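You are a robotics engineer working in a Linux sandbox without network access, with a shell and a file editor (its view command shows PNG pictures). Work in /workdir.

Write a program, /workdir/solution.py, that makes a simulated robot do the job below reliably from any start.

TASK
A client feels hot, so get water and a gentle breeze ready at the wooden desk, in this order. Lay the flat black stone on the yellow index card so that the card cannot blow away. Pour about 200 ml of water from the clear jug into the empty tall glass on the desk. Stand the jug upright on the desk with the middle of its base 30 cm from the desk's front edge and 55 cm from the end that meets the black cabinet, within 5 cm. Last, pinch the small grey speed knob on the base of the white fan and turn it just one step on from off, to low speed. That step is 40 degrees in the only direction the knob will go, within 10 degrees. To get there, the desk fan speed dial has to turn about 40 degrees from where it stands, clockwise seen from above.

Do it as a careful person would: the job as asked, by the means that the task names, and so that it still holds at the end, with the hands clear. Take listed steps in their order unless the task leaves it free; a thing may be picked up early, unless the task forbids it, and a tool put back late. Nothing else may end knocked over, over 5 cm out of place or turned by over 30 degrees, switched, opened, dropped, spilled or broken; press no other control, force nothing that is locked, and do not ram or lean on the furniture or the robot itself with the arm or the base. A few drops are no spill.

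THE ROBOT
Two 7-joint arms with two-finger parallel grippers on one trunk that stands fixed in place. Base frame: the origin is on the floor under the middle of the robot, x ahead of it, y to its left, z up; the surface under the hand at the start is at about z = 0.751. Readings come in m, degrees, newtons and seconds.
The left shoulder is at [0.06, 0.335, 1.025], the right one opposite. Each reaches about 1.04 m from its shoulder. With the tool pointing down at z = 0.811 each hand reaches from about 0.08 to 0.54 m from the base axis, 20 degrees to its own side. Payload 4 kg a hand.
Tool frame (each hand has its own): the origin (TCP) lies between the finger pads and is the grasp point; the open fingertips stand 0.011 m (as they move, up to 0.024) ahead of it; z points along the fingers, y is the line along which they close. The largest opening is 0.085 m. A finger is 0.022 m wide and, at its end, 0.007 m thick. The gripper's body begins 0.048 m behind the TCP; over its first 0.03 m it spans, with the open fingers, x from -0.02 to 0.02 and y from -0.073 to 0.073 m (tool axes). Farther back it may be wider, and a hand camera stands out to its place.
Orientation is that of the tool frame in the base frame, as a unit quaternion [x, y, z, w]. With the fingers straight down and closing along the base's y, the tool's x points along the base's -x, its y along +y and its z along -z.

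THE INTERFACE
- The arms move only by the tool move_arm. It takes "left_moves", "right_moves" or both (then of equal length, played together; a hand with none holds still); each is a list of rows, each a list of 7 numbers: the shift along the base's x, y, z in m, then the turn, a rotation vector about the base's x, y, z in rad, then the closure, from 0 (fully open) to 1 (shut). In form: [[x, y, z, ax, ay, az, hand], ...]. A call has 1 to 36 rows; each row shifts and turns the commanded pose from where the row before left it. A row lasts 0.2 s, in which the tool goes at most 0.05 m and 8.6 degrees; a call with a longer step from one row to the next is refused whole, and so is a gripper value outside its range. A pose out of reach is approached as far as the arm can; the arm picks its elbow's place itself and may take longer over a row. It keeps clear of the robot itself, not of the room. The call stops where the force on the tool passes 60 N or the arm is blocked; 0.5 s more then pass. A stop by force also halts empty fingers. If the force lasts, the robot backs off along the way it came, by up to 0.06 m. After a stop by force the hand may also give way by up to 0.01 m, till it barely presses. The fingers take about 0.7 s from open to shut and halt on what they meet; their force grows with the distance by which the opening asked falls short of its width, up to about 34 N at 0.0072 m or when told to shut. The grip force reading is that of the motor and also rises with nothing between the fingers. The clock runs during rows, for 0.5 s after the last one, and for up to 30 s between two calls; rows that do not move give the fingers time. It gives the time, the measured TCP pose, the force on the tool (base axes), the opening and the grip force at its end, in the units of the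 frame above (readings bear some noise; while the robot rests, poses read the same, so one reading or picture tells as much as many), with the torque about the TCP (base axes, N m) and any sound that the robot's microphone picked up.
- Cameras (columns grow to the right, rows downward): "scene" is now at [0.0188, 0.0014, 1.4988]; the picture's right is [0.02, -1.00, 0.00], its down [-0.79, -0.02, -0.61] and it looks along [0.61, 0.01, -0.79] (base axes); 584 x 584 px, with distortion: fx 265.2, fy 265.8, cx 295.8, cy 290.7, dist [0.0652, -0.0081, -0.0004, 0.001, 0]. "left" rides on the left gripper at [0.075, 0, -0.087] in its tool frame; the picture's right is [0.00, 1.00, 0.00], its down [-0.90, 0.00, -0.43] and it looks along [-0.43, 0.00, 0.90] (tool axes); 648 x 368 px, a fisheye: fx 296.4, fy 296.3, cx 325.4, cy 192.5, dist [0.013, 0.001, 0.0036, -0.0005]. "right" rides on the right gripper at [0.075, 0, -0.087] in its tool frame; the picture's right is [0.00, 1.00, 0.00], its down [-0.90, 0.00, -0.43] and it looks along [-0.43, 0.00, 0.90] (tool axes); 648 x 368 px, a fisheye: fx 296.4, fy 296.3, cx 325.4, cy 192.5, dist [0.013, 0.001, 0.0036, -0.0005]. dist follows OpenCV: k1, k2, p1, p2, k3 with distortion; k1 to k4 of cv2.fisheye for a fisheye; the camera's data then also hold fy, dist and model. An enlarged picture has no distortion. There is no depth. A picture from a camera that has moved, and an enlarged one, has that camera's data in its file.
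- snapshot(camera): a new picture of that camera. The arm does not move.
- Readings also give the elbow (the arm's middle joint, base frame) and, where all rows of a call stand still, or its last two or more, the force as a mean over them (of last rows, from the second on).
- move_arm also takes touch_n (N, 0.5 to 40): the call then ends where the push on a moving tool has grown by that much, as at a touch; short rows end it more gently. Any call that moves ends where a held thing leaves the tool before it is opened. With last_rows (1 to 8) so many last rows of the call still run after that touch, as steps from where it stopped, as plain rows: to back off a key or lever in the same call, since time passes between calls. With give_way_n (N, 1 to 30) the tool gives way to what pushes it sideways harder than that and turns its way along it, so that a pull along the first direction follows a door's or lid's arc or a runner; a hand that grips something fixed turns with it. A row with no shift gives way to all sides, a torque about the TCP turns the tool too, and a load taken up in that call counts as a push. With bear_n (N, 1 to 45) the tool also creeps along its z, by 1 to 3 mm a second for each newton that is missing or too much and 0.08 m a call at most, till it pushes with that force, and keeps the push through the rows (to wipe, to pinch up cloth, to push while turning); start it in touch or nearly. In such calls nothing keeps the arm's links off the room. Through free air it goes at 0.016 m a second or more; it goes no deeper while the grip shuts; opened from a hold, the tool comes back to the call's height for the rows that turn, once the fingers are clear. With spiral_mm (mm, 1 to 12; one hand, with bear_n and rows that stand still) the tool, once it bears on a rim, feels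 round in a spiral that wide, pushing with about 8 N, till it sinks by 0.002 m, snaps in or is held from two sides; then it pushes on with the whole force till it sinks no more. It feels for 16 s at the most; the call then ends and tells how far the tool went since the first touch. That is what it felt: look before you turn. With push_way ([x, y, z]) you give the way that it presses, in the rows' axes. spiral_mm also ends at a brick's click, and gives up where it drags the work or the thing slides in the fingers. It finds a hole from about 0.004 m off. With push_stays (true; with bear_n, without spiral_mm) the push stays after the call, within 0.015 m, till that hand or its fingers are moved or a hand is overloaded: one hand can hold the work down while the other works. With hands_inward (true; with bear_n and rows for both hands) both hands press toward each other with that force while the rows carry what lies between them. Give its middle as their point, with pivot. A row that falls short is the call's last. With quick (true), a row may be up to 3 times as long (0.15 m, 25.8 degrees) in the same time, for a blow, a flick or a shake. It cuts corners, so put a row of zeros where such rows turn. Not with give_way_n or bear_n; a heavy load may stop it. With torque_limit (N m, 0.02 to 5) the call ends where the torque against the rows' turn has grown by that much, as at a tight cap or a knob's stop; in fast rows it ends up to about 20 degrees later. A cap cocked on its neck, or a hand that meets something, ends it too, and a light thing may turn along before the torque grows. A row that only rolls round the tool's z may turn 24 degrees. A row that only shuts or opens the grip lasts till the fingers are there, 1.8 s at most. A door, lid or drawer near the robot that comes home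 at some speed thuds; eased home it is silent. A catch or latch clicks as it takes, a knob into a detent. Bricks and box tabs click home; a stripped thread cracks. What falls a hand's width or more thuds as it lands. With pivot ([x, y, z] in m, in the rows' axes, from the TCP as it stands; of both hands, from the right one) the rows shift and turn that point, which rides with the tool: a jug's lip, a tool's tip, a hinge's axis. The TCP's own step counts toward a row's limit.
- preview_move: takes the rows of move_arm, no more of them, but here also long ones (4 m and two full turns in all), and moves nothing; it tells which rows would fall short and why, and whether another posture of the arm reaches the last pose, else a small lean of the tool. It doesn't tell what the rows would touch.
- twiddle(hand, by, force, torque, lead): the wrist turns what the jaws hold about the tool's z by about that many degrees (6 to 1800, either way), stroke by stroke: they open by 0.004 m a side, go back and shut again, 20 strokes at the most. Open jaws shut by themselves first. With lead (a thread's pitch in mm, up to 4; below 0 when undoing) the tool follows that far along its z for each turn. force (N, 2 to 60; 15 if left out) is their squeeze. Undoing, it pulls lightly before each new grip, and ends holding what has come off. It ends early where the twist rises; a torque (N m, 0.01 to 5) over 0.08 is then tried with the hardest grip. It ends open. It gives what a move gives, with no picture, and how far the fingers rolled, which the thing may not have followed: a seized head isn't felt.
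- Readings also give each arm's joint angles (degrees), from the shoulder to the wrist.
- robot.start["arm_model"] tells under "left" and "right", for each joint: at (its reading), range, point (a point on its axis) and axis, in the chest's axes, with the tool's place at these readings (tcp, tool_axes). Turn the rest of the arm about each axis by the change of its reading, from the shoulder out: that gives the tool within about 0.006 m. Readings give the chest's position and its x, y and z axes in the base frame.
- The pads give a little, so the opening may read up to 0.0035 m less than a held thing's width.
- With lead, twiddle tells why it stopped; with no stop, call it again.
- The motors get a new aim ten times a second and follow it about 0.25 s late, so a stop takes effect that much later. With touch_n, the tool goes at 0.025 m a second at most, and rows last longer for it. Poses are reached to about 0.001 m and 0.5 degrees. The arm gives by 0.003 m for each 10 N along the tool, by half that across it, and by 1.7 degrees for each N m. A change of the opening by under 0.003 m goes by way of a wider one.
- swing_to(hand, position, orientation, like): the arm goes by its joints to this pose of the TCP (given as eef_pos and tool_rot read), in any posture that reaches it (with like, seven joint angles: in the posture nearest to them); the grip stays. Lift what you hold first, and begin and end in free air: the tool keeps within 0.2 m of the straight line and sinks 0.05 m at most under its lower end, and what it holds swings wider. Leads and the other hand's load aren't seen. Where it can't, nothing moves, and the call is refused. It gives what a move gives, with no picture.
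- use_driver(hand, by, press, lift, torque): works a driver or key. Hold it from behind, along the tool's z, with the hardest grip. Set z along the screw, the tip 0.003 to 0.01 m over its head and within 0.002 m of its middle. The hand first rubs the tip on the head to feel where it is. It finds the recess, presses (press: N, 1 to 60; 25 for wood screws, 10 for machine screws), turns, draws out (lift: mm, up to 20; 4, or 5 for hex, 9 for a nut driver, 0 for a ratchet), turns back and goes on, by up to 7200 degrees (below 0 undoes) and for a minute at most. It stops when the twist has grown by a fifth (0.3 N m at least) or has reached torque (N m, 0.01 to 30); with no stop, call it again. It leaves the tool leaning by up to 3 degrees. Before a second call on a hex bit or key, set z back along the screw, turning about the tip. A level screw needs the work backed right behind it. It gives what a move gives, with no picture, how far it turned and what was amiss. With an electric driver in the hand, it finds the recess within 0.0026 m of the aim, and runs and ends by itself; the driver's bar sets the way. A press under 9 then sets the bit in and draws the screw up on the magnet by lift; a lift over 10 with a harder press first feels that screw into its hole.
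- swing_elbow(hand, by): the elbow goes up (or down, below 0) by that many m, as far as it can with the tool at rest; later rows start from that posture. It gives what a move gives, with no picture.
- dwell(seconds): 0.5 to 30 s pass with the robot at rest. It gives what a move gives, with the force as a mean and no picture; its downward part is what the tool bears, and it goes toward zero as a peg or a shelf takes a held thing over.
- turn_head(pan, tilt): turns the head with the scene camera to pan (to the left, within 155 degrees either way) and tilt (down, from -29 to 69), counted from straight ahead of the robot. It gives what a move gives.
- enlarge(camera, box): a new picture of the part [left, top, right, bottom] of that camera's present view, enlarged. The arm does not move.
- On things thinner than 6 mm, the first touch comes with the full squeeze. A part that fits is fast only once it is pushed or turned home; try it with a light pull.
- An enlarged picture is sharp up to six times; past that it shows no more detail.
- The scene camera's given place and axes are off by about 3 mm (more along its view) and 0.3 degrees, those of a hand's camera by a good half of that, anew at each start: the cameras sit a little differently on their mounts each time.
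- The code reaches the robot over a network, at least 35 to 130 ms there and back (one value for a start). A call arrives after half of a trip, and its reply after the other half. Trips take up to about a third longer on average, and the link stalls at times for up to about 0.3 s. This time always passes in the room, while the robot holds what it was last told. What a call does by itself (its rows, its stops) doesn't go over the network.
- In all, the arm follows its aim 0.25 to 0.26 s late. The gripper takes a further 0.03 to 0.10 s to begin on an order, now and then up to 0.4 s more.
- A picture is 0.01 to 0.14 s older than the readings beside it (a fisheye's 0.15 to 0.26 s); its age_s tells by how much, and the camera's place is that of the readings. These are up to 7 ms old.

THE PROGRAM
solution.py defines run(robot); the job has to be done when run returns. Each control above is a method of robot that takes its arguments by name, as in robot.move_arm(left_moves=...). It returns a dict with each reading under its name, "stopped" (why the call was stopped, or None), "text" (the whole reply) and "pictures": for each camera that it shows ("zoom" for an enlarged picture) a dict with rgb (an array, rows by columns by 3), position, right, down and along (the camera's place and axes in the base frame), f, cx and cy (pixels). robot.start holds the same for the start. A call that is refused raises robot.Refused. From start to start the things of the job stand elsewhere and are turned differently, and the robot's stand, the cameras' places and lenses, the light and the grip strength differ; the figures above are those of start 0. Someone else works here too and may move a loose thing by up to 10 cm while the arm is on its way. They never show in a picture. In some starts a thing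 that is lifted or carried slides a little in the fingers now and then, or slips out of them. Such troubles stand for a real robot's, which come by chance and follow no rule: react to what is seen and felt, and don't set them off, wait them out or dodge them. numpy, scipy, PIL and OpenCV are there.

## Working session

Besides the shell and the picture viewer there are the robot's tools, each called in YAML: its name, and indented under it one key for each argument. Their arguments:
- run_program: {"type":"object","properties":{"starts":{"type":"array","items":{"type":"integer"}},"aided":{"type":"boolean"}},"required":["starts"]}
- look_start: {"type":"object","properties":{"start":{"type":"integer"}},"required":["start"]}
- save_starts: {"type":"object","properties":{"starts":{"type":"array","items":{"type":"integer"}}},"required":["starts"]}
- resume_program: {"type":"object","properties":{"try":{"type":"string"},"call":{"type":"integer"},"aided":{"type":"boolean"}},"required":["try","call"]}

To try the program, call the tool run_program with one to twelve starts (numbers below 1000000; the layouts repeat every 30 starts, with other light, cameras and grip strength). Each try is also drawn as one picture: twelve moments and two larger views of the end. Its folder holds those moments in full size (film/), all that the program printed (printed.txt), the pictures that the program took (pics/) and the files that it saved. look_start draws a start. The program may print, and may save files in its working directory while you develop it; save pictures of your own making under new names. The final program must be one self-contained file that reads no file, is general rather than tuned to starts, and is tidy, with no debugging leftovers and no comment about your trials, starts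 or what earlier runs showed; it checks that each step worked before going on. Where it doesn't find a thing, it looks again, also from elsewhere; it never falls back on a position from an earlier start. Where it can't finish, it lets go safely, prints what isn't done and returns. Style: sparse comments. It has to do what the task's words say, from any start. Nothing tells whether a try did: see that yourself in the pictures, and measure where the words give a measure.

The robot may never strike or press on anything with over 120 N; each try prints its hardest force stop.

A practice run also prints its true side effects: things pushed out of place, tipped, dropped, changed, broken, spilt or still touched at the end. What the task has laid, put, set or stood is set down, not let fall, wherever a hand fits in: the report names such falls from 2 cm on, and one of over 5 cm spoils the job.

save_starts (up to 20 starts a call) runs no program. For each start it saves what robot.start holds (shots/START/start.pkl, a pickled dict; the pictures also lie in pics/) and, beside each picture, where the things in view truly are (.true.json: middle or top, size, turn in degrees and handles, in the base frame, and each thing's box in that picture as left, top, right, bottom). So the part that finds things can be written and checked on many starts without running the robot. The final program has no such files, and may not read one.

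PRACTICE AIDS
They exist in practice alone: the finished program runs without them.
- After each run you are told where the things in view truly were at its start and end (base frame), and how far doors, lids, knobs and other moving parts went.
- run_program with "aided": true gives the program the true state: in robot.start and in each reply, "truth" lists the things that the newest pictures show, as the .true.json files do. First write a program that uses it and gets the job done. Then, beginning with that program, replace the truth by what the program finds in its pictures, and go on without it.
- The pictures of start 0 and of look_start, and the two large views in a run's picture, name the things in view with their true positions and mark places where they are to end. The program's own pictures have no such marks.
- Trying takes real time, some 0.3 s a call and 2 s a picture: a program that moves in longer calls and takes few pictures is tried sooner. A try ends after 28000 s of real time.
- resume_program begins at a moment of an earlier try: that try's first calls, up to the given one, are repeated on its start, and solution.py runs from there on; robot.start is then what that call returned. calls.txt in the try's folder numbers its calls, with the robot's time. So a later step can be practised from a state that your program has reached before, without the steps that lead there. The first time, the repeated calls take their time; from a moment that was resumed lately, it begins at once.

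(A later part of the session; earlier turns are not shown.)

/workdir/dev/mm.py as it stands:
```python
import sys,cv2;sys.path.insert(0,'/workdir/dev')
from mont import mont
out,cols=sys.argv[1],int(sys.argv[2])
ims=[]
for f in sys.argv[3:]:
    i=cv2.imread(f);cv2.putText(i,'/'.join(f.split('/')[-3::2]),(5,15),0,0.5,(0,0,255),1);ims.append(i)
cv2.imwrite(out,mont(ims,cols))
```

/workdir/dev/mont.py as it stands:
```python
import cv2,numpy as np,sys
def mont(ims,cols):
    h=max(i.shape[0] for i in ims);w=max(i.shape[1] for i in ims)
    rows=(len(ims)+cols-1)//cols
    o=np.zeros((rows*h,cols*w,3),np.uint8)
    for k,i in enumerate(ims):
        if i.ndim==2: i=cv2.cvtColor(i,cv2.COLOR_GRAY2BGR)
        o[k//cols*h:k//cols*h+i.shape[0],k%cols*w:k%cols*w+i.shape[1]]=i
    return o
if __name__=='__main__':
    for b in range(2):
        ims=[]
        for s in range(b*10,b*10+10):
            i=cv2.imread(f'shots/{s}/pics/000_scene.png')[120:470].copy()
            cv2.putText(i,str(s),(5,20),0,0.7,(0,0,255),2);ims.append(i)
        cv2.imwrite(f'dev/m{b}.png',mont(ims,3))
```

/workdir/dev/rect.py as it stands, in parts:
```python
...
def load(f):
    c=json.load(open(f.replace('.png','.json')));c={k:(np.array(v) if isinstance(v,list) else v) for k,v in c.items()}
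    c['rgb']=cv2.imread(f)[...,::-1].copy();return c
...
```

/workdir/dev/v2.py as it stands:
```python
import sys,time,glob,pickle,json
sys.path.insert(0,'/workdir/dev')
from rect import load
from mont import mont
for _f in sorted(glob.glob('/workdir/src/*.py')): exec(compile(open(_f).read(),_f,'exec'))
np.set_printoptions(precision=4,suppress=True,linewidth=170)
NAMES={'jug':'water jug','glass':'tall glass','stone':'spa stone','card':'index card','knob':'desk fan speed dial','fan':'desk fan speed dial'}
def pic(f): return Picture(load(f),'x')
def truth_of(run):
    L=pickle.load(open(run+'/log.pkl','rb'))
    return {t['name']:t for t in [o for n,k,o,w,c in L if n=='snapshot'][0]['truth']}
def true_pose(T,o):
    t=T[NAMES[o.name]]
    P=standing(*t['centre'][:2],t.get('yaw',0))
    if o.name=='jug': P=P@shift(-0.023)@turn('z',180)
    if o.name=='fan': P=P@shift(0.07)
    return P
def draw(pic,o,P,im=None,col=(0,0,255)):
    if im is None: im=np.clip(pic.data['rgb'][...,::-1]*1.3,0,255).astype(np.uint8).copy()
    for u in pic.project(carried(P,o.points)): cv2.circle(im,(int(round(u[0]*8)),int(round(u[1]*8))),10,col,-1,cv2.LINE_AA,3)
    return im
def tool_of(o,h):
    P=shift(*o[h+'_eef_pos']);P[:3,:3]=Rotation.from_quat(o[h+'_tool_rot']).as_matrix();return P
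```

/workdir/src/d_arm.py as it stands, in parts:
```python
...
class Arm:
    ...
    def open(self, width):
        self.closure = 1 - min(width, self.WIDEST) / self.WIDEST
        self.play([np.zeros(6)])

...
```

```bash
cd /workdir; cat src/c_desk.py; cat dev/lg.py; cat dev/footer.py; for s in 103 104 106; do echo == $s; cat runs/013_start$s/printed.txt; done
```

```text
class Desk:
    """The desk's edges and a rough height map of what stays on it, from one picture of the head camera."""
    CELL = 0.005
    LOW = (0.1, -0.75)
    HEIGHTS = (0.02, 0.05, 0.075, 0.1, 0.24)
    END_CAP = 0.058  # the dark, rounded end of the top, beyond the wood

    def __init__(self, picture, loose):
        x, y = np.meshgrid(*(np.arange(low, low + size, self.CELL) for low, size in zip(self.LOW, (1.1, 1.6))),
                           indexing='ij')
        cells = np.dstack([x, y, np.full_like(x, DESK)])
        light = sample(cv2.GaussianBlur(picture.light, (0, 0), 1), picture.project(cells))
        warmth = light[..., 0] - light[..., 2]
        wood = (abs(x - 0.5) < 0.2) & (abs(y) < 0.35) & np.isfinite(warmth)
        lit = light[..., 1] > np.median(light[wood, 1]) - 1.1
        redder = warmth - np.median(warmth[wood])
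        trend = np.dstack([np.ones_like(x), x, y, x * y, y * y])
        for _ in range(3):
            labels, _ = ndimage.label(ndimage.binary_opening((abs(redder) < 0.13) & lit, iterations=2))
            wood = labels == np.bincount(labels[labels > 0]).argmax()
            redder = warmth - trend @ np.linalg.lstsq(trend[wood], warmth[wood], rcond=None)[0]

        columns, rows = (wood.sum(0) > 30) & (abs(y[0]) < 0.4), wood.sum(1) > 30
        slope = stats.siegelslopes(np.where(wood, x, 9).min(0)[columns], y[0, columns])[0]
        self.inward = np.array([1, -slope]) / np.hypot(1, slope)
        self.leftward = np.array([-self.inward[1], self.inward[0]])
        depth, along = cells[..., :2] @ self.inward, cells[..., :2] @ self.leftward
        self.front = np.median(np.where(wood, depth, 9).min(0)[columns])
        self.back = np.percentile(np.where(wood, depth, 0).max(0)[columns], 70)
        self.end = np.percentile(np.where(wood, along, 9).min(1)[rows], 25) - self.END_CAP
        if not 0.6 < self.back - self.front < 1.0 or not self.LOW[1] < self.end < -0.2:
            raise Failed("the desk's edges are not to be seen")

        for *middle, radius, bottom, top in cylinders(loose):
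            points = np.concatenate([ring(radius + 0.02, bottom), ring(radius + 0.02, top)]) + (*middle, 0)
            shadow = picture.eye + (points - picture.eye) * (DESK - picture.eye[2]) / (points - picture.eye)[:, 2:]
            hull = cv2.convexHull(np.int32((shadow[:, 1::-1] - self.LOW[::-1]) / self.CELL))
            covered = cv2.fillConvexPoly(np.zeros(x.shape, np.uint8), hull, 1) > 0
            wood |= covered & ((top < DESK + 0.05) | (redder < 0.2))
        on_top = (depth > self.front + 0.01) & (depth < self.back - 0.01) & (along > self.end + self.END_CAP + 0.01)
        clutter = ndimage.binary_opening(~wood & on_top & np.isfinite(warmth))

        # A thing is no taller than its silhouette allows; only those that reach up to the wall count as tall.
        labels, _ = ndimage.label(clutter)
        tall = clutter & np.isin(labels, labels[depth > self.back - 0.03])
        gaps = []
        for below in (0,) + self.HEIGHTS[:-1]:
            stretch = (picture.eye[2] - DESK) / (picture.eye[2] - DESK - below)
            behind = picture.eye[:2] + (cells[..., :2] - picture.eye[:2]) * stretch
            clutter = clutter & self.lookup(~wood, behind) & (tall if below == self.HEIGHTS[-2] else True)
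            gaps.append(ndimage.distance_transform_edt(~clutter) * self.CELL)
        self.gaps = np.dstack(gaps)

    def lookup(self, grid, spots):
        index = np.clip(np.rint((spots - self.LOW) / self.CELL).astype(int), 0, np.array(grid.shape[:2]) - 1)
        return grid[index[..., 0], index[..., 1]]

    def at(self, from_front, from_end):
        return (np.multiply.outer(self.front + from_front, self.inward)
                + np.multiply.outer(self.end + from_end, self.leftward))

    def room(self, points):
        """How far the points are from the wall and from the things that stay where they are."""
        above = np.maximum(points[..., 2:] - DESK - self.HEIGHTS, 0)
        nearest = np.sqrt((self.lookup(self.gaps, points[..., :2]) ** 2 + above ** 2).min(-1))
        return np.minimum(nearest, self.back + 0.03 - points[..., :2] @ self.inward)
import pickle,sys,numpy as np
np.set_printoptions(precision=3,suppress=True,linewidth=200)
def L(d): return pickle.load(open(f'/workdir/runs/{d}/log.pkl','rb'))
if __name__=='__main__':
    log=L(sys.argv[1]);a,b=(int(sys.argv[2]),int(sys.argv[3])) if len(sys.argv)>2 else (0,999)
    for i,(n,k,o,w,dt,wh) in enumerate(log):
        if not a<=i+1<=b: continue
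        h='right' if 'right_moves' in k or k.get('hand')=='right' else 'left'
        T={t['name']:t for t in o.get('truth',[])}
        j=T.get('water jug',{})
        s=f"{i+1} {n} {'<'.join(x for x in wh[:4] if x not in('play','finish','run'))} w{w:.0f} s{dt:.1f}"
        if 'clock' in o: s+=f" p{o[h+'_eef_pos']} F{o.get(h+'_mean force',o[h+'_ft_force'])} o{o[h+'_opening']} {o['stopped'] or ''}"
        ex=[l for l in o['text'].split('\n') if not any(l.startswith(x) for x in ('left','right','clock','chest','head'))] if 'clock' in o else ''
        print(s,ex or '', (j.get('centre'),j.get('yaw'),j.get('tilt')) if j and len(sys.argv)>4 else '')


import pickle, time, sys
DBG = []
def dbg(*a): DBG.append(' '.join(map(str, a)))
class Timed:
    def __init__(s, r):
        s.r = r; s.start = r.start; s.Refused = r.Refused; s.log = []; s.clock = r.start.get('clock', 0)
    def __getattr__(s, n):
        f = getattr(s.r, n)
        def g(**k):
            fr = sys._getframe(1); where = []
            while fr and len(where) < 6:
                where.append(fr.f_code.co_name); fr = fr.f_back
            t = time.time(); o = f(**k)
            c = o.get('clock', s.clock)
            s.log.append((n, k, {a: v for a, v in o.items() if a != 'pictures'}, time.time() - t, c - s.clock, where)); s.clock = c
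            return o
        return g
_best = Ways.best
def best(s, purpose):
    s.keep(1); e = s.each
    dbg(f'[{len(LOG.log)}]', purpose, round(s.costs()[0], 2), 'price', e.price[0].round(2), e.strain[0].round(2),
          *[f'{k}={getattr(e,k)[0]:.2f}' for k in ('heading', 'rise', 'height') if hasattr(e, k)],
          *(['drag', spot(e.drag[0]).round(3)] if hasattr(e, 'drag') else []),
          *(['target', spot(e.target[0]).round(3), round(heading_of(e.target[0]))] if hasattr(e, 'target') else []))
    return _best(s, purpose)
Ways.best = best
_find = Picture.find
def find(s, thing, near, reach, hidden=0.0):
    score, pose = s.matches(thing, near, reach, 2 if reach > 0.05 else 1)[0]
    dbg(f'[{len(LOG.log)}]   see', thing.name, s.camera, round(float(score), 2), spot(pose).round(4), round(heading_of(pose), 1))
    return pose if score > thing.enough * (1 - hidden) else None
Picture.find = find
_held = Picture.find_held_jug
def held(s, expected, tool):
    seen = _held(s, expected, tool)
    if seen is None: dbg(f'[{len(LOG.log)}]   held jug not seen', s.camera)
    else:
        sc = s.scorer(JUG, place(seen @ shift(z=0.209)))(seen[None])[0]
        dbg(f'[{len(LOG.log)}]   held {s.camera} {sc:.2f} tilt {tilt_of(expected):.0f} -> {tilt_of(seen):.0f} foot', (1000 * (place(seen) - place(expected))).round())
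    return seen
Picture.find_held_jug = held
_true = Job.feels_true
def feels_true(s, way):
    aim = s.left.pose
    r = _true(s, way); j = aim @ inv(way.grip)
    dbg(f'[{len(LOG.log)}]   felt lean', np.degrees(np.arcsin([-j[2, 0], j[2, 1]])).round(), 'foot', place(j).round(3), r)
    return r
Job.feels_true = feels_true
_run = run
def run(robot):
    global LOG
    LOG = Timed(robot)
    try:
        _run(LOG)
    finally:
        pickle.dump(LOG.log, open('log.pkl', 'wb'))
        open('debug.txt', 'w').write('\n'.join(DBG) + '\n')
        print('cpu', time.process_time(), 'clock', LOG.clock)
== 103
Poured about 196 ml.
Trouble: the left fingers shut to 29 mm.
All done.
cpu 74.543138656 clock 517.4
== 104
Trouble: the left arm was stopped: stopped in row 4 (left hand): the held thing left the tool; the commanded pose is now the measured one.
Poured about 204 ml.
All done.
cpu 95.805431592 clock 445.8
== 106
Trouble: the stone has been moved.
Poured about 200 ml.
All done.
cpu 81.917924758 clock 479.4
```

```bash
cd /workdir/dev; echo 106; python lg.py 013_start106 14 26 | cut -c1-220; grep -n "stone" ../runs/013_start106/debug.txt | head -20; echo 104; python lg.py 013_start104 54 72 1 | cut -c1-260
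```

```text
106
14 enlarge enlarged<close_up<glance<search w4 s0.0  
15 enlarge enlarged<overview<survey w2 s0.0  
16 enlarge enlarged<overview<search<<genexpr> w3 s0.0  
17 enlarge enlarged<close_up<glance<search w3 s0.0  
18 enlarge enlarged<close_up<glance<locate w2 s0.0  
19 enlarge enlarged<close_up<glance<locate w2 s0.0  
20 move_arm open<hover<take w7 s21.1 p[0.3001, 0.4896, 1.2099] F[0.06, -0.11, -0.27] o0.0851   
21 swing_to swing<hover<take<lay_stone w8 s6.8 p[0.2376, 0.1041, 1.0802] F[0.0, 0.0, 0.1] o0.0851   
22 move_arm go<hover<take w3 s2.2 p[0.2364, 0.1032, 0.8715] F[1.2, 0.6, 0.2] o0.0851   
23 snapshot snapshot<hover<take<lay_stone w3 s0.0  
24 move_arm go<park<clear w3 s2.8 p[0.2383, 0.1042, 1.0797] F[-0.3, -0.4, -0.5] o0.0851   
25 swing_to swing<park<clear w7 s6.8 p[0.3, 0.4895, 1.21] F[-0.3, 0.2, 0.4] o0.0851   
26 enlarge enlarged<close_up<glance<locate w2 s0.0  
3:[12]   see stone scene 0.73 [0.2375 0.1038] 174.8
6:[18]   see stone scene 0.73 [0.2376 0.1039] 175.1
8:[19] lay the stone on the card 0.37 price 0.1 [ 0.    0.28  0.    0.44  0.    0.    0.   -0.  ] rise=0.00 height=0.04 drag [0. 0.] target [0.667 0.185] -115
9:[23]   see stone left 0.69 [0.3417 0.2079] 35.2
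10:[26]   see stone scene 0.72 [0.2368 0.1037] 0.1
12:[27] lay the stone on the card 0.38 price 0.1 [ 0.    0.29  0.    0.44  0.    0.    0.   -0.  ] rise=0.00 height=0.04 drag [0. 0.] target [0.667 0.185] 65
13:[31]   see stone left 0.7 [0.2388 0.1089] 159.0
14:[38] set the stone down 0.22 price 0.05 [ 0.    0.08  0.    0.4   0.    0.    0.   -0.  ] rise=0.00 height=0.04 target [0.667 0.185] 85
16:[59]   see stone scene 0.97 [0.6668 0.1852] 106.5
104
54 swing_to swing<hover<take<move_jug w6 s4.8 p[0.6277, 0.0766, 1.0807] F[-0.2, -0.6, 0.4] o0.0362   ([0.89, 0.042, 0.856], 105.0, 0)
55 move_arm go<hover<take w3 s2.4 p[0.8069, 0.0239, 1.0169] F[-0.5, 0.3, 1.1] o0.0362   ([0.89, 0.042, 0.856], 105.0, 0)
56 snapshot snapshot<hover<take<move_jug w6 s0.0  ([0.89, 0.042, 0.856], 105.0, 0)
57 move_arm go<hover<take w2 s1.6 p[0.8124, 0.0273, 1.0169] F[0.0, -0.1, 1.0] o0.0362   ([0.89, 0.042, 0.856], 105.0, 0)
58 move_arm go<feel_to<take w6 s5.0 p[0.8669, -0.0172, 0.9468] F[1.5, 0.0, -1.1] o0.0362   ([0.89, 0.042, 0.856], 105.0, 0)
59 move_arm open<pinch<take w2 s1.3 p[0.869, -0.0148, 0.95] F[2.5, 1.02, 2.38] o0.0094   ([0.888, 0.044, 0.856], 108.0, 0)
60 move_arm go<take<move_jug w3 s1.5 p[0.8672, -0.0151, 0.9512] F[0.9, 2.0, -6.7] o0.0091   ([0.886, 0.043, 0.856], 108.0, 1)
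61 move_arm go<take<move_jug w13 s7.3 p[0.6323, -0.1029, 0.9744] F[4.1, 1.6, -5.5] o0.0033   ([0.662, -0.048, 0.856], 107.0, 0)
62 move_arm go<take<move_jug w5 s2.6 p[0.6303, -0.103, 0.9878] F[0.3, 0.2, 0.2] o0.0 stopped in row 4 (left hand): the held thing left the tool; the commanded pose is now the measured one ['stopped in row 4 (left hand): the held thing left the tool; the comman
63 move_arm open<holds<clear w1 s0.8 p[0.6303, -0.103, 0.9878] F[-0.22, 0.18, -0.26] o0.0 stopped in row 1 (left hand): the held thing left the tool; the commanded pose is now the measured one ['stopped in row 1 (left hand): the held thing left the tool; the c
64 move_arm give_way<let_go<clear w3 s2.3 p[0.631, -0.1042, 0.9912] F[-0.09, 0.01, -0.03] o0.0   ([0.653, -0.061, 0.856], 107.0, 0)
65 move_arm open<let_go<clear w2 s1.2 p[0.631, -0.1041, 0.9913] F[0.13, 0.05, -0.27] o0.0359   ([0.653, -0.061, 0.856], 107.0, 0)
66 move_arm give_way<let_go<clear w2 s1.5 p[0.631, -0.1041, 0.9913] F[0.14, 0.13, -0.04] o0.0359   ([0.653, -0.061, 0.856], 107.0, 0)
67 move_arm go<let_go<clear w2 s1.0 p[0.6257, -0.0991, 0.9975] F[0.4, 0.1, 0.4] o0.0359   ([0.653, -0.061, 0.856], 107.0, 0)
68 move_arm give_way<let_go<clear w2 s1.5 p[0.6257, -0.0992, 0.9979] F[0.09, -0.13, 0.06] o0.0359   ([0.653, -0.061, 0.856], 107.0, 0)
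69 move_arm go<let_go<clear w2 s1.2 p[0.6126, -0.0925, 1.0111] F[-0.6, 0.4, -1.0] o0.0359   ([0.653, -0.061, 0.856], 107.0, 0)
70 move_arm give_way<let_go<clear w2 s1.5 p[0.6128, -0.0926, 1.0109] F[-0.02, 0.08, 0.0] o0.0359   ([0.653, -0.061, 0.856], 107.0, 0)
71 move_arm go<let_go<clear w2 s1.4 p[0.5961, -0.0796, 1.0334] F[0.7, 0.2, -0.3] o0.0359   ([0.653, -0.061, 0.856], 107.0, 0)
72 move_arm give_way<let_go<clear w2 s1.5 p[0.5962, -0.0794, 1.0334] F[0.04, -0.13, 0.01] o0.0359   ([0.653, -0.061, 0.856], 107.0, 0)
```

```bash
cd /workdir/dev; python lg.py 013_start103 | grep -n "" | awk -F: '$1>=95' | cut -c1-200 | sed -n 1,110p | grep -v "enlarge\|dwell" | cut -d: -f2-
```

```text
95 move_arm give_way<let_go<set_down w3 s1.4 p[0.6382, 0.2829, 0.9678] F[-0.05, -0.07, -15.11] o0.0084   
96 move_arm give_way<let_go<set_down w3 s1.3 p[0.6381, 0.2828, 0.966] F[1.29, -0.74, -10.42] o0.0084   
97 move_arm give_way<let_go<set_down w2 s1.4 p[0.6399, 0.2813, 0.9651] F[3.57, -1.16, -4.49] o0.0084   
98 move_arm give_way<let_go<set_down w4 s1.4 p[0.6414, 0.2808, 0.9647] F[4.46, -1.8, -1.67] o0.0081   
99 move_arm give_way<let_go<set_down w3 s1.3 p[0.6434, 0.2798, 0.9633] F[4.4, -1.61, -1.86] o0.0081   
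100 move_arm give_way<let_go<set_down w3 s1.3 p[0.6448, 0.2791, 0.9629] F[3.88, -2.32, -1.33] o0.0074   
101 move_arm give_way<let_go<set_down w3 s1.4 p[0.6466, 0.2783, 0.9619] F[3.53, -2.21, -1.98] o0.0074   
102 move_arm give_way<let_go<set_down w3 s1.4 p[0.6476, 0.2768, 0.9612] F[3.01, -2.6, -1.59] o0.0074   
103 move_arm give_way<let_go<set_down w3 s1.3 p[0.6483, 0.2759, 0.9606] F[1.88, -2.06, -1.25] o0.0072   
104 move_arm give_way<let_go<set_down w3 s1.3 p[0.6492, 0.2754, 0.9604] F[0.87, -2.29, -0.17] o0.0072   
105 move_arm give_way<let_go<set_down w3 s1.4 p[0.6494, 0.2747, 0.9601] F[0.99, -2.35, 1.99] o0.0072   
106 move_arm give_way<let_go<set_down w3 s1.4 p[0.649, 0.2741, 0.9602] F[0.21, -1.99, 2.51] o0.0072   
107 move_arm give_way<let_go<set_down w4 s1.3 p[0.6485, 0.2736, 0.9601] F[0.4, -1.54, 1.61] o0.0072   
108 move_arm open<let_go<set_down w5 s3.2 p[0.6488, 0.273, 0.9593] F[-0.27, 0.05, -1.71] o0.0364   
109 move_arm give_way<let_go<set_down w2 s1.3 p[0.6497, 0.2733, 0.9592] F[0.24, 0.06, -0.02] o0.0364   
110 move_arm go<let_go<set_down w2 s1.2 p[0.6491, 0.2699, 0.9638] F[0.0, -0.5, 0.4] o0.0364   
111 move_arm give_way<let_go<set_down w2 s1.3 p[0.6489, 0.2701, 0.9634] F[0.01, 0.11, -0.12] o0.0364   
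112 move_arm go<let_go<set_down w2 s1.4 p[0.6502, 0.2606, 0.9812] F[-0.7, 0.2, 0.4] o0.0364   
113 move_arm give_way<let_go<set_down w2 s1.3 p[0.6503, 0.2604, 0.981] F[-0.13, 0.26, -0.14] o0.0364   
114 move_arm go<let_go<set_down w2 s1.3 p[0.6529, 0.2455, 1.0076] F[-0.7, -0.4, 0.4] o0.0364   
115 move_arm give_way<let_go<set_down w3 s1.4 p[0.6529, 0.2455, 1.0078] F[-0.43, 0.02, 0.09] o0.0364   
116 move_arm go<let_go<set_down w2 s1.8 p[0.655, 0.2275, 1.0433] F[-0.3, -0.9, -0.2] o0.0364   
117 move_arm go<park<clear w3 s1.7 p[0.5279, 0.2802, 1.08] F[0.1, 0.4, 0.4] o0.0364   
118 swing_to swing<park<clear w8 s6.6 p[0.2996, 0.4897, 1.2098] F[0.1, 0.5, 0.1] o0.0364   
121 move_arm open<hover<take w2 s2.6 p[0.2997, 0.4897, 1.2098] F[0.02, -0.14, -0.31] o0.0383   
122 swing_to swing<hover<take<pour w9 s6.5 p[0.6209, 0.4187, 1.0798] F[0.1, 0.0, 0.5] o0.0383   
123 move_arm go<hover<take w2 s1.3 p[0.625, 0.421, 1.0161] F[0.1, -0.1, 0.2] o0.0383   
124 snapshot snapshot<hover<take<pour w4 s0.0  
125 move_arm go<hover<take w2 s1.6 p[0.6357, 0.4166, 1.0155] F[0.6, 0.0, -0.4] o0.0383   
126 move_arm go<feel_to<take w5 s4.9 p[0.6355, 0.4171, 0.9149] F[0.7, -0.4, 0.6] o0.0383   
127 move_arm go<feel_to<take w7 s4.9 p[0.684, 0.3358, 0.8814] F[1.4, 0.0, -0.4] o0.0383   
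128 move_arm open<pinch<take w2 s1.2 p[0.6868, 0.3396, 0.8806] F[3.3, 1.92, -0.01] o0.0159   
129 move_arm go<take<pour w2 s1.1 p[0.6834, 0.3354, 0.8872] F[-1.9, -1.0, -10.5] o0.017   
130 move_arm go<take<pour w2 s1.0 p[0.6841, 0.3357, 0.8882] F[-1.45, -1.15, -11.56] o0.017   
131 move_arm go<take<pour w9 s4.3 p[0.629, 0.2987, 0.9812] F[-0.9, 0.3, -15.0] o0.0239   
132 move_arm open<pinch<check_hold w2 s0.7 p[0.629, 0.2986, 0.9812] F[-0.06, 0.04, -15.24] o0.0239   
133 move_arm go<fill<pour w11 s5.5 p[0.5082, 0.0005, 0.9965] F[1.3, -0.6, -15.8] o0.0239   
135 move_arm go<fill<pour w10 s5.5 p[0.4648, 0.0082, 1.0377] F[-0.5, 0.5, -15.6] o0.0182   
136 move_arm go<fill<pour w23 s2.0 p[0.4425, 0.0115, 1.0441] F[-0.4, 0.9, -14.5] o0.0168   
139 move_arm go<tilt_by<dose w12 s1.3 p[0.4337, 0.0093, 1.0256] F[-0.5, 0.5, -16.0] o0.0168   
142 move_arm go<tilt_by<dose w22 s2.0 p[0.4314, 0.0064, 1.0306] F[-0.6, 0.2, -15.4] o0.0168   
145 move_arm go<tilt_by<dose w21 s1.8 p[0.4255, 0.0079, 1.0378] F[0.0, -0.8, -15.8] o0.016   
148 move_arm go<tilt_by<dose w24 s2.0 p[0.424, 0.0044, 1.0393] F[-0.4, 0.4, -15.4] o0.016   
151 move_arm go<tilt_by<dose w24 s1.9 p[0.4177, 0.0058, 1.0439] F[-0.3, -0.2, -14.8] o0.016   
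154 move_arm go<tilt_by<dose w24 s1.6 p[0.4142, 0.0052, 1.0505] F[0.0, -0.4, -15.0] o0.016   
157 move_arm go<tilt_by<dose w80 s1.8 p[0.4084, 0.0047, 1.0549] F[-0.1, -0.5, -14.7] o0.016   
160 move_arm go<tilt_by<dose w67 s1.9 p[0.4041, 0.0069, 1.0601] F[0.1, 0.1, -14.4] o0.016   
163 move_arm go<tilt_by<dose w50 s1.6 p[0.4018, 0.0073, 1.0609] F[0.6, 0.1, -13.0] o0.016   
166 move_arm go<tilt_by<dose w75 s1.7 p[0.402, 0.0068, 1.0606] F[-0.5, -1.1, -13.1] o0.016   
169 move_arm go<tilt_by<dose w50 s1.7 p[0.4008, 0.0074, 1.0629] F[-0.7, -0.5, -12.8] o0.016   
171 move_arm go<tilt_by<dose w23 s1.0 p[0.401, 0.0081, 1.0635] F[0.0, 0.4, -13.3] o0.016   
173 move_arm go<tilt_by<dose w14 s1.0 p[0.4001, 0.008, 1.0634] F[-0.1, 0.6, -13.7] o0.016   
175 move_arm go<tilt_by<dose w24 s2.1 p[0.4177, 0.0044, 1.056] F[0.3, 0.0, -12.8] o0.016   
177 move_arm open<holds<fill w2 s0.7 p[0.4178, 0.0051, 1.0553] F[-0.04, 0.1, -13.74] o0.016   
178 move_arm go<fill<pour w16 s2.7 p[0.4368, 0.0027, 1.0468] F[0.0, -0.5, -13.1] o0.016   
179 move_arm go<fill<pour w4 s2.1 p[0.4602, -0.0018, 1.043] F[0.6, 0.3, -12.2] o0.016   
180 move_arm go<fill<pour w11 s5.9 p[0.5049, -0.0091, 1.0015] F[0.2, -0.1, -12.5] o0.0204   
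181 move_arm open<holds<pour w3 s1.0 p[0.5049, -0.009, 1.0016] F[-0.16, 0.01, -13.35] o0.0204   
182 move_arm go<carry<put_jug w9 s5.4 p[0.6009, 0.043, 0.9303] F[-0.7, 0.6, -12.9] o0.0265   
183 move_arm open<pinch<check_hold w2 s1.0 p[0.6008, 0.0429, 0.9303] F[-0.19, -0.04, -13.15] o0.0265   
185 move_arm go<carry<put_jug w7 s3.5 p[0.6043, 0.0488, 0.9359] F[0.0, 0.0, -14.1] o0.0294   
186 move_arm open<pinch<check_hold w3 s1.5 p[0.6043, 0.0486, 0.9359] F[-0.14, 0.12, -13.44] o0.0294   
187 move_arm open<holds<clear w1 s0.8 p[0.6043, 0.0487, 0.9359] F[0.33, -0.22, -13.35] o0.0294   
188 move_arm go<clear w11 s4.6 p[0.6054, 0.0481, 0.8869] F[0.3, -0.2, -8.3] o0.0266 stopped in row 20 (left hand): the force on the tool changed by as much as was asked; the commanded pose now lie
189 move_arm give_way<let_go<clear w4 s1.3 p[0.6042, 0.0479, 0.8878] F[1.33, -0.84, -7.92] o0.0266   
190 move_arm give_way<let_go<clear w4 s1.4 p[0.6055, 0.0482, 0.8862] F[3.21, 0.13, -2.53] o0.0259   
191 move_arm give_way<let_go<clear w3 s1.3 p[0.6064, 0.0483, 0.8856] F[2.55, 0.04, 0.71] o0.0259   
192 move_arm give_way<let_go<clear w3 s1.4 p[0.6069, 0.0482, 0.885] F[2.53, -0.02, 1.2] o0.0256   
193 move_arm give_way<let_go<clear w4 s1.3 p[0.607, 0.0482, 0.885] F[1.27, 0.51, 0.34] o0.0256   
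194 move_arm open<let_go<clear w4 s2.0 p[0.6079, 0.0482, 0.8855] F[1.65, -0.1, -0.98] o0.0487   
195 move_arm give_way<let_go<clear w3 s1.3 p[0.6079, 0.0483, 0.8852] F[2.42, 0.61, 1.94] o0.0487   
196 move_arm give_way<let_go<clear w3 s1.4 p[0.6112, 0.0489, 0.8852] F[0.3, 0.08, 0.16] o0.0489   
197 move_arm go<let_go<clear w2 s1.7 p[0.6085, 0.0588, 0.8866] F[-0.5, 0.1, 0.4] o0.0489   
198 move_arm give_way<let_go<clear w2 s1.3 p[0.6085, 0.0587, 0.8866] F[0.24, 0.03, -0.09] o0.0489   
199 move_arm go<let_go<clear w2 s1.2 p[0.6034, 0.0778, 0.8892] F[0.2, 0.3, 0.3] o0.0489   
200 move_arm give_way<let_go<clear w2 s1.3 p[0.6034, 0.0779, 0.8892] F[0.07, -0.05, -0.01] o0.0489   
201 move_arm go<let_go<clear w2 s1.3 p[0.5935, 0.1058, 0.895] F[-0.4, -0.9, -0.4] o0.0489   
202 move_arm give_way<let_go<clear w2 s1.4 p[0.5935, 0.1055, 0.8949] F[-0.1, -0.02, -0.18] o0.0489   
203 move_arm go<let_go<clear w2 s1.6 p[0.5817, 0.1439, 0.9003] F[-0.4, -0.5, 0.3] o0.0489   
204 move_arm go<park<clear w2 s1.9 p[0.5819, 0.142, 1.0797] F[-0.7, -0.1, 0.5] o0.0489   
```

```bash
cd /workdir; ls runs/013_start106/pics | head -40; python - <<'E'
import pickle
log=pickle.load(open('runs/013_start106/log.pkl','rb'))
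for i in (17,22,30,31,33,35,37,39,45,58):
    o=log[i][2]
    print(i+1,log[i][0],[ (t['name'],t.get('centre'),t.get('yaw')) for t in o.get('truth',[]) if 'stone' in t['name']], o.get('left_opening'))
E
```

```text
000_left.json
000_left.png
000_right.json
000_right.png
000_scene.json
000_scene.png
008_scene.json
008_scene.png
009_zoom.json
009_zoom.png
010_zoom.json
010_zoom.png
011_zoom.json
011_zoom.png
012_zoom.json
012_zoom.png
014_zoom.json
014_zoom.png
015_zoom.json
015_zoom.png
016_zoom.json
016_zoom.png
017_zoom.json
017_zoom.png
019_zoom.json
019_zoom.png
020_zoom.json
020_zoom.png
021_zoom.json
021_zoom.png
022_zoom.json
022_zoom.png
023_zoom.json
023_zoom.png
029_left.json
029_left.png
033_zoom.json
033_zoom.png
034_zoom.json
034_zoom.png
18 enlarge [('spa stone', [0.238, 0.107, 0.761], -5.0)] None
23 snapshot [('spa stone', [0.238, 0.107, 0.761], -5.0)] None
31 snapshot [('spa stone', [0.238, 0.107, 0.761], -5.0)] None
32 move_arm [('spa stone', [0.238, 0.107, 0.761], -5.0)] 0.0851
34 move_arm [('spa stone', [0.239, 0.108, 0.761], -6.0)] 0.0551
36 move_arm [('spa stone', [0.239, 0.108, 0.772], -6.0)] 0.0551
38 move_arm [('spa stone', [0.239, 0.108, 0.801], -6.0)] 0.0551
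40 move_arm [('spa stone', [0.667, 0.187, 0.801], 100.0)] 0.0551
46 move_arm [('spa stone', [0.666, 0.188, 0.763], 100.0)] 0.0551
59 enlarge [('spa stone', [0.666, 0.188, 0.763], 100.0)] None
```

```bash
cd /workdir; ls runs/013_start106/pics | grep left.png; python dev/mm.py /tmp/a.png 2 runs/013_start106/pics/029_left.png runs/013_start106/pics/04[0-3]_left.png
```

```text
000_left.png
029_left.png
040_left.png
054_left.png
083_left.png
124_left.png
```

View /tmp/a.png

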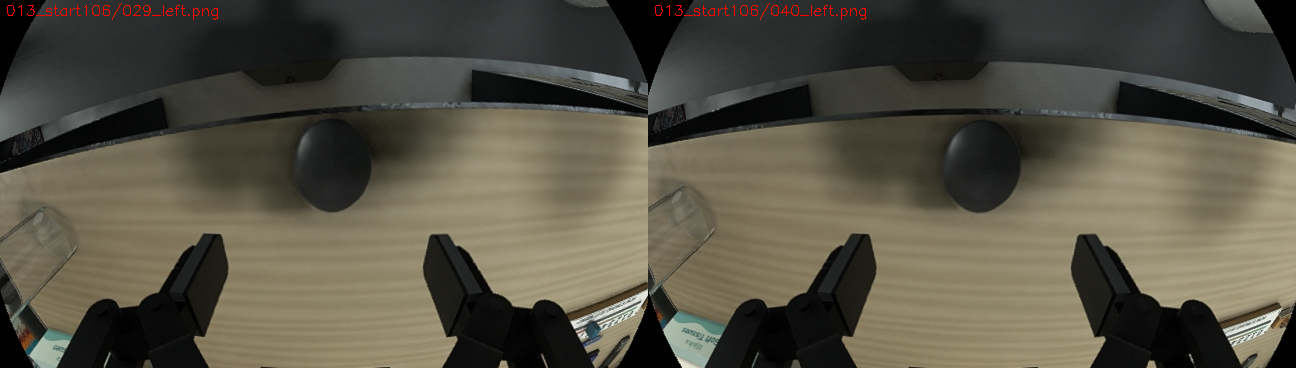

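```bash
cd /workdir/dev; cat inhand.py | head -40; python inhand.py 013_start103 | tail -32 | cut -c1-200; grep "held\|down" ../runs/013_start103/debug.txt | tail; cat ../runs/013_start104/debug.txt | grep -v "see\|held" | cut -c1-220
```

```text
from lg import *
from v2 import *
from scipy.optimize import least_squares
def jug_true(j):
    c=np.array(j['centre']);d=np.array(j['handles'][0])-c
    def res(v):
        R=Rotation.from_rotvec(v).as_matrix()
        return np.r_[(R@[-0.081,0,0.029]-d)/0.001,(np.degrees(np.arccos(np.clip(R[2,2],-1,1)))-j['tilt'])/0.5,wrapped(np.degrees(np.arctan2(-R[1,0],-R[0,0]))-j['yaw'])/0.5]
    R0=(turn('z',j['yaw']+180.)@turn('y',float(j['tilt'])))[:3,:3]
    best=min((least_squares(res,Rotation.from_matrix(R0@turn('x',a)[:3,:3]).as_rotvec()) for a in (-8.,8.)),key=lambda r:r.cost)
    P=np.eye(4);P[:3,:3]=Rotation.from_rotvec(best.x).as_matrix();P[:3,3]=c-P[:3,:3]@[-0.023,0,0.105]
    return P,best.cost
def tool(o,h='left'):
    P=shift(*o[h+'_eef_pos']);P[:3,:3]=Rotation.from_quat(o[h+'_tool_rot']).as_matrix();return P
if __name__=='__main__':
  for d in sys.argv[1:]:
    log=L(d);print(d);H0=None
    for i,(n,k,o,w,dt,wh) in enumerate(log):
        rows=k.get('left_moves')
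        if rows is None: continue
        if rows[-1][6]!=1 or o['left_opening']>0.04: H0=None;continue
        j={t['name']:t for t in o['truth']}.get('water jug')
        if j is None: continue
        J,c=jug_true(j);T=tool(o);H=inv(T)@J
        if H0 is None: H0=H
        if 'dose' in wh and i%2: continue
        rv=Rotation.from_matrix(H[:3,:3]@H0[:3,:3].T).as_rotvec(degrees=True)
        low=carried(J,ring(0.058,0))[:,2].min()-DESK
        print(f" {i+1:3d} {wh[2]:10s} o{o['left_opening']*1000:.1f} tool-rot",rv.round(),'tcp in jug',(place(inv(H))*1000).round(),'lean fwd/side',np.degrees(np.arcsin([-J[2,0],J[2,1]])).round(),f'foot {low*1000:.0f}',f'F{o["left_ft_force"][2]}','T',(T[:3,:3].T@o['left_ft_torque']).round(2),f'g{o["left_gripper_force"]}')
 129 take       o17.0 tool-rot [-0.  1.  2.] tcp in jug [-101.    9.  130.] lean fwd/side [2. 2.] foot -1 F-10.5 T [0.22 0.02 0.54] g24.0
 130 take       o17.0 tool-rot [-1.  1.  2.] tcp in jug [-102.    9.  130.] lean fwd/side [2. 2.] foot 0 F-11.4 T [0.28 0.03 0.54] g23.7
 131 take       o23.9 tool-rot [ 4. -2. 16.] tcp in jug [-100.    9.  132.] lean fwd/side [27. -0.] foot 41 F-15.0 T [0.3  0.1  0.85] g24.0
 132 pinch      o23.9 tool-rot [ 4. -2. 16.] tcp in jug [-100.    9.  132.] lean fwd/side [27. -0.] foot 41 F-14.8 T [0.28 0.08 0.79] g23.8
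 133 fill       o23.9 tool-rot [ 4. -3. 16.] tcp in jug [-100.    9.  133.] lean fwd/side [28. -2.] foot 54 F-15.8 T [0.27 0.1  0.89] g24.3
 135 fill       o18.2 tool-rot [ 1. -2.  1.] tcp in jug [-102.   10.  133.] lean fwd/side [49.  2.] foot 78 F-15.6 T [0.14 0.09 0.29] g21.2
 136 fill       o16.8 tool-rot [ 1. -2. -2.] tcp in jug [-102.   12.  135.] lean fwd/side [55.  3.] foot 84 F-14.5 T [0.11 0.01 0.12] g22.0
 139 tilt_by    o16.8 tool-rot [ 1. -1. -3.] tcp in jug [-102.   12.  135.] lean fwd/side [57.  2.] foot 67 F-16.0 T [0.1  0.07 0.04] g22.3
 145 tilt_by    o16.0 tool-rot [ 1. -6. -6.] tcp in jug [-102.   14.  137.] lean fwd/side [60. -1.] foot 80 F-15.8 T [ 0.25  0.12 -0.08] g22.2
 151 tilt_by    o16.0 tool-rot [ 1. -4. -6.] tcp in jug [-101.   15.  138.] lean fwd/side [64.  1.] foot 89 F-14.8 T [ 0.11  0.16 -0.22] g21.4
 157 tilt_by    o16.0 tool-rot [ 1. -6. -6.] tcp in jug [-102.   14.  138.] lean fwd/side [69.  1.] foot 105 F-14.7 T [ 0.11  0.09 -0.22] g21.4
 163 tilt_by    o16.0 tool-rot [ 0. -4. -7.] tcp in jug [-102.   15.  137.] lean fwd/side [71.  2.] foot 113 F-13.0 T [ 0.11  0.07 -0.3 ] g21.6
 169 tilt_by    o16.0 tool-rot [ 0. -4. -8.] tcp in jug [-102.   15.  138.] lean fwd/side [71.  2.] foot 115 F-12.8 T [ 0.07  0.08 -0.33] g22.3
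 171 tilt_by    o16.0 tool-rot [ 0. -5. -8.] tcp in jug [-102.   15.  138.] lean fwd/side [71.  2.] foot 116 F-13.3 T [ 0.05  0.08 -0.34] g21.7
 173 tilt_by    o16.0 tool-rot [ 0. -7. -9.] tcp in jug [-102.   14.  138.] lean fwd/side [71.  1.] foot 116 F-13.7 T [ 0.07  0.06 -0.28] g22.8
 175 tilt_by    o16.0 tool-rot [-0. -5. -7.] tcp in jug [-102.   15.  138.] lean fwd/side [65.  1.] foot 101 F-12.8 T [ 0.08  0.11 -0.19] g21.7
 177 holds      o16.0 tool-rot [-1. -4. -7.] tcp in jug [-102.   15.  138.] lean fwd/side [65.  1.] foot 101 F-13.8 T [ 0.08  0.08 -0.2 ] g22.0
 178 fill       o16.0 tool-rot [-0. -7. -8.] tcp in jug [-101.   16.  140.] lean fwd/side [56. -0.] foot 85 F-13.1 T [ 0.18  0.09 -0.03] g21.3
 179 fill       o16.0 tool-rot [ 0. -8. -8.] tcp in jug [-102.   17.  140.] lean fwd/side [48. -1.] foot 80 F-12.2 T [0.21 0.14 0.2 ] g20.9
 180 fill       o20.4 tool-rot [  1. -11.   3.] tcp in jug [-102.   18.  138.] lean fwd/side [23. -6.] foot 63 F-12.5 T [0.32 0.32 0.85] g18.2
 181 holds      o20.4 tool-rot [  0. -11.   3.] tcp in jug [-102.   18.  138.] lean fwd/side [23. -6.] foot 63 F-13.2 T [0.29 0.29 0.78] g18.1
 182 carry      o26.5 tool-rot [ -0. -15.  16.] tcp in jug [-101.   18.  137.] lean fwd/side [10. -8.] foot 18 F-12.9 T [0.14 0.41 1.07] g17.7
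 183 pinch      o26.5 tool-rot [ -0. -15.  16.] tcp in jug [-101.   19.  137.] lean fwd/side [10. -8.] foot 18 F-13.2 T [0.18 0.42 1.06] g17.9
 185 carry      o29.4 tool-rot [ -1. -17.  22.] tcp in jug [-102.   18.  136.] lean fwd/side [ 5. -5.] foot 35 F-14.1 T [0.06 0.4  1.18] g17.6
 186 pinch      o29.4 tool-rot [ -2. -17.  22.] tcp in jug [-102.   19.  136.] lean fwd/side [ 5. -5.] foot 35 F-13.1 T [0.03 0.39 1.16] g17.8
 187 holds      o29.4 tool-rot [ -2. -17.  22.] tcp in jug [-102.   18.  136.] lean fwd/side [ 5. -5.] foot 35 F-13.9 T [0.03 0.4  1.13] g16.9
 188 clear      o26.6 tool-rot [ -5. -15.  19.] tcp in jug [-103.   20.  134.] lean fwd/side [ 0. -2.] foot 0 F-8.3 T [0.01 0.41 0.7 ] g15.3
 189 let_go     o26.6 tool-rot [ -5. -15.  19.] tcp in jug [-103.   20.  134.] lean fwd/side [ 1. -2.] foot -0 F-8.9 T [0.09 0.38 0.7 ] g15.6
 190 let_go     o25.9 tool-rot [ -6. -14.  19.] tcp in jug [-103.   20.  134.] lean fwd/side [ 0. -1.] foot -0 F-2.4 T [-0.    0.13  0.43] g15.0
 191 let_go     o25.9 tool-rot [ -6. -13.  19.] tcp in jug [-104.   20.  134.] lean fwd/side [ 0. -1.] foot -0 F0.8 T [0.08 0.03 0.46] g14.5
 192 let_go     o25.6 tool-rot [ -6. -14.  18.] tcp in jug [-103.   20.  134.] lean fwd/side [-0. -2.] foot -1 F1.1 T [ 0.09 -0.07  0.38] g15.4
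 193 let_go     o25.6 tool-rot [ -6. -14.  18.] tcp in jug [-103.   20.  134.] lean fwd/side [-0. -2.] foot -1 F0.4 T [0.08 0.01 0.4 ] g15.5
[150]   held scene 0.92 tilt 63 -> 62 foot [ 0.  2. -1.]
[153]   held scene 0.91 tilt 65 -> 64 foot [-1.  3. -1.]
[156]   held scene 0.85 tilt 67 -> 67 foot [ 1.  1. -0.]
[159]   held scene 0.85 tilt 69 -> 69 foot [ 0. -0. -1.]
[162]   held scene 0.82 tilt 71 -> 70 foot [-0.  2. -1.]
[165]   held scene 0.82 tilt 71 -> 70 foot [-2. -0. -2.]
[168]   held scene 0.82 tilt 71 -> 71 foot [-1. -2. -1.]
[181] set the jug down 0.08 price 0.04 [ 0.    0.    0.    0.19  0.    0.    0.   -0.  ] rise=0.10 height=0.04 target [0.5   0.019] -160
[184]   held scene 0.90 tilt 0 -> 10 foot [ 16.  36. -18.]
[184] set the jug down 0.05 price 0.03 [ 0.    0.    0.    0.09  0.13  0.    0.   -0.  ] rise=0.10 height=0.04 target [0.5   0.029] -160
[19] lay the stone on the card 0.28 price 0.08 [ 0.    0.    0.    0.44  0.    0.    0.   -0.  ] rise=0.00 height=0.04 drag [0. 0.] target [0.649 0.082] 110
[30] set the stone down 0.2 price 0.05 [ 0.    0.    0.    0.38  0.    0.    0.   -0.  ] rise=0.00 height=0.04 target [0.649 0.082] 110
[52] move the jug 2.14 price 1.77 [ 0.    0.    0.    0.41  0.    0.45  0.   -0.  ] rise=0.00 height=0.04 drag [-0.236 -0.086] target [ 0.645 -0.063] -120
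[79] pour 0.9 price 0.61 [0.   0.   0.   0.36 0.   0.4  0.   0.08] heading=-150.00 rise=0.10 height=0.12 drag [0. 0.]
[91] pour 0.36 price 0.16 [0.   0.   0.   0.25 0.   0.36 0.   0.08] heading=-150.00 rise=0.10 height=0.12
[125] set the jug down 0.1 price 0.08 [ 0.    0.    0.    0.14  0.    0.    0.   -0.  ] rise=0.10 height=0.12 target [ 0.55  -0.014] -140
[147] reach the fan's knob 0.22 price 0.06 [ 0.   0.   0.   0.4  0.   0.   0.  -0. ] heading=0.00 rise=0.00
```

```bash
cd /workdir/dev; cat jumps.py; for b in 010 011 012; do python jumps.py $b | cut -c1-170; done; ls ../runs | wc -l; ls ../runs | head -30
```

```text
from lg import *
import os
for d in sorted(os.listdir('../runs')):
    if d[:3] not in sys.argv[1:]: continue
    try: log=L(d)
    except Exception: continue
    last={};clos=0
    for i,r in enumerate(log):
        o=r[2]
        if 'clock' in o: pos=np.array(o['left_eef_pos'])
        if 'left_moves' in r[1]: clos=r[1]['left_moves'][-1][6]
        for t in o.get('truth',[]):
            c=np.array(t['centre']) if 'centre' in t else None
            if c is None: continue
            n=t['name']
            held=clos==1 and n in('water jug','spa stone') and np.linalg.norm(c-pos)<0.14
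            if n in last and np.linalg.norm(c-last[n])>0.012 and not held and not(len(r)>5 and 'let_go' in r[5] and n=='water jug'):
                print(d,i+1,r[0],r[5][:4] if len(r)>5 else '',n,last[n],c,'hand',pos)
            last[n]=c
010_start33 27 move_arm ['play', 'wipe', 'nudge_card', 'lay_stone'] index card [0.463 0.053 0.752] [0.444 0.053 0.752] hand [0.421 0.054 0.777]
010_start35 109 move_arm ['play', 'open', 'set_down', 'pour'] water jug [0.522 0.053 0.866] [0.52  0.063 0.856] hand [0.595 0.085 0.9  ]
010_start38 89 move_arm ['play', 'open', 'set_down', 'pour'] water jug [0.514 0.12  0.866] [0.517 0.126 0.856] hand [0.577 0.169 0.899]
011_start47 27 move_arm ['play', 'wipe', 'nudge_card', 'lay_stone'] index card [0.545 0.022 0.752] [0.57  0.016 0.752] hand [0.582 0.011 0.777]
011_start48 194 move_arm ['play', 'go', 'set_down', 'pour'] water jug [0.527 0.136 0.861] [0.529 0.159 0.95 ] hand [0.552 0.201 1.025]
011_start48 195 move_arm ['play', 'go', 'park', 'clear'] water jug [0.529 0.159 0.95 ] [0.528 0.162 1.003] hand [0.552 0.203 1.078]
011_start48 196 move_arm ['play', 'go', 'swing', 'park'] water jug [0.528 0.162 1.003] [0.617 0.299 0.828] hand [0.476 0.287 1.122]
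011_start48 197 move_arm ['play', 'go', 'park', 'clear'] water jug [0.617 0.299 0.828] [0.651 0.346 0.798] hand [0.476 0.287 1.12 ]
011_start64 27 move_arm ['play', 'wipe', 'nudge_card', 'lay_stone'] index card [ 0.57  -0.018  0.752] [ 0.586 -0.022  0.752] hand [ 0.593 -0.022  0.777]
011_start66 27 move_arm ['play', 'wipe', 'nudge_card', 'lay_stone'] index card [0.598 0.009 0.752] [0.615 0.004 0.753] hand [ 0.639 -0.002  0.777]
011_start73 27 move_arm ['play', 'wipe', 'nudge_card', 'lay_stone'] index card [0.524 0.091 0.752] [0.526 0.117 0.752] hand [0.524 0.13  0.777]
011_start73 164 move_arm ['play', 'go', 'let_go', 'set_down'] spa stone [0.553 0.127 0.763] [0.558 0.146 0.763] hand [0.572 0.15  0.953]
011_start76 65 move_arm ['play', 'go', 'carry', 'lay_stone'] index card [0.664 0.188 0.752] [0.719 0.199 0.76 ] hand [0.658 0.195 0.818]
011_start76 67 move_arm ['play', 'go', 'carry', 'lay_stone'] index card [0.719 0.199 0.76 ] [0.774 0.193 0.764] hand [0.747 0.17  0.821]
011_start76 67 move_arm ['play', 'go', 'carry', 'lay_stone'] metronome catch [0.762 0.256 0.779] [0.784 0.258 0.779] hand [0.747 0.17  0.821]
011_start76 67 move_arm ['play', 'go', 'carry', 'lay_stone'] metronome rod [0.783 0.27  0.786] [0.803 0.275 0.786] hand [0.747 0.17  0.821]
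011_start76 67 move_arm ['play', 'go', 'carry', 'lay_stone'] winding key [0.835 0.197 0.801] [0.865 0.21  0.801] hand [0.747 0.17  0.821]
011_start76 67 move_arm ['play', 'go', 'carry', 'lay_stone'] metronome weight [0.782 0.27  0.898] [0.802 0.274 0.898] hand [0.747 0.17  0.821]
011_start76 67 move_arm ['play', 'go', 'carry', 'lay_stone'] metronome [0.825 0.27  0.86 ] [0.845 0.281 0.86 ] hand [0.747 0.17  0.821]
011_start76 74 move_arm ['play', 'open', 'let_go', 'set_down'] spa stone [0.763 0.173 0.78 ] [0.754 0.201 0.763] hand [0.744 0.172 0.821]
012_start34 27 move_arm ['play', 'wipe', 'nudge_card', 'lay_stone'] index card [ 0.57  -0.018  0.752] [ 0.587 -0.023  0.752] hand [ 0.59  -0.026  0.777]
012_start47 27 move_arm ['play', 'wipe', 'nudge_card', 'lay_stone'] index card [0.545 0.022 0.752] [0.565 0.016 0.753] hand [0.582 0.01  0.777]
012_start64 27 move_arm ['play', 'wipe', 'nudge_card', 'lay_stone'] index card [ 0.57  -0.018  0.752] [ 0.587 -0.022  0.753] hand [ 0.593 -0.022  0.777]
012_start66 27 move_arm ['play', 'wipe', 'nudge_card', 'lay_stone'] index card [0.598 0.009 0.752] [0.615 0.004 0.752] hand [ 0.638 -0.003  0.777]
012_start73 27 move_arm ['play', 'wipe', 'nudge_card', 'lay_stone'] index card [0.524 0.091 0.752] [0.526 0.113 0.752] hand [0.524 0.131 0.777]
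57
002_start11
003_start5
004_start5
005_start0
006_start7
007_start11
008_start11
009_start32
009_start33
009_start34
009_start36
009_start42
009_start43
009_start46
009_start49
010_start30
010_start33
010_start35
010_start37
010_start38
010_start41
011_start31
011_start44
011_start45
011_start47
011_start48
011_start62
011_start64
011_start66
011_start72
```

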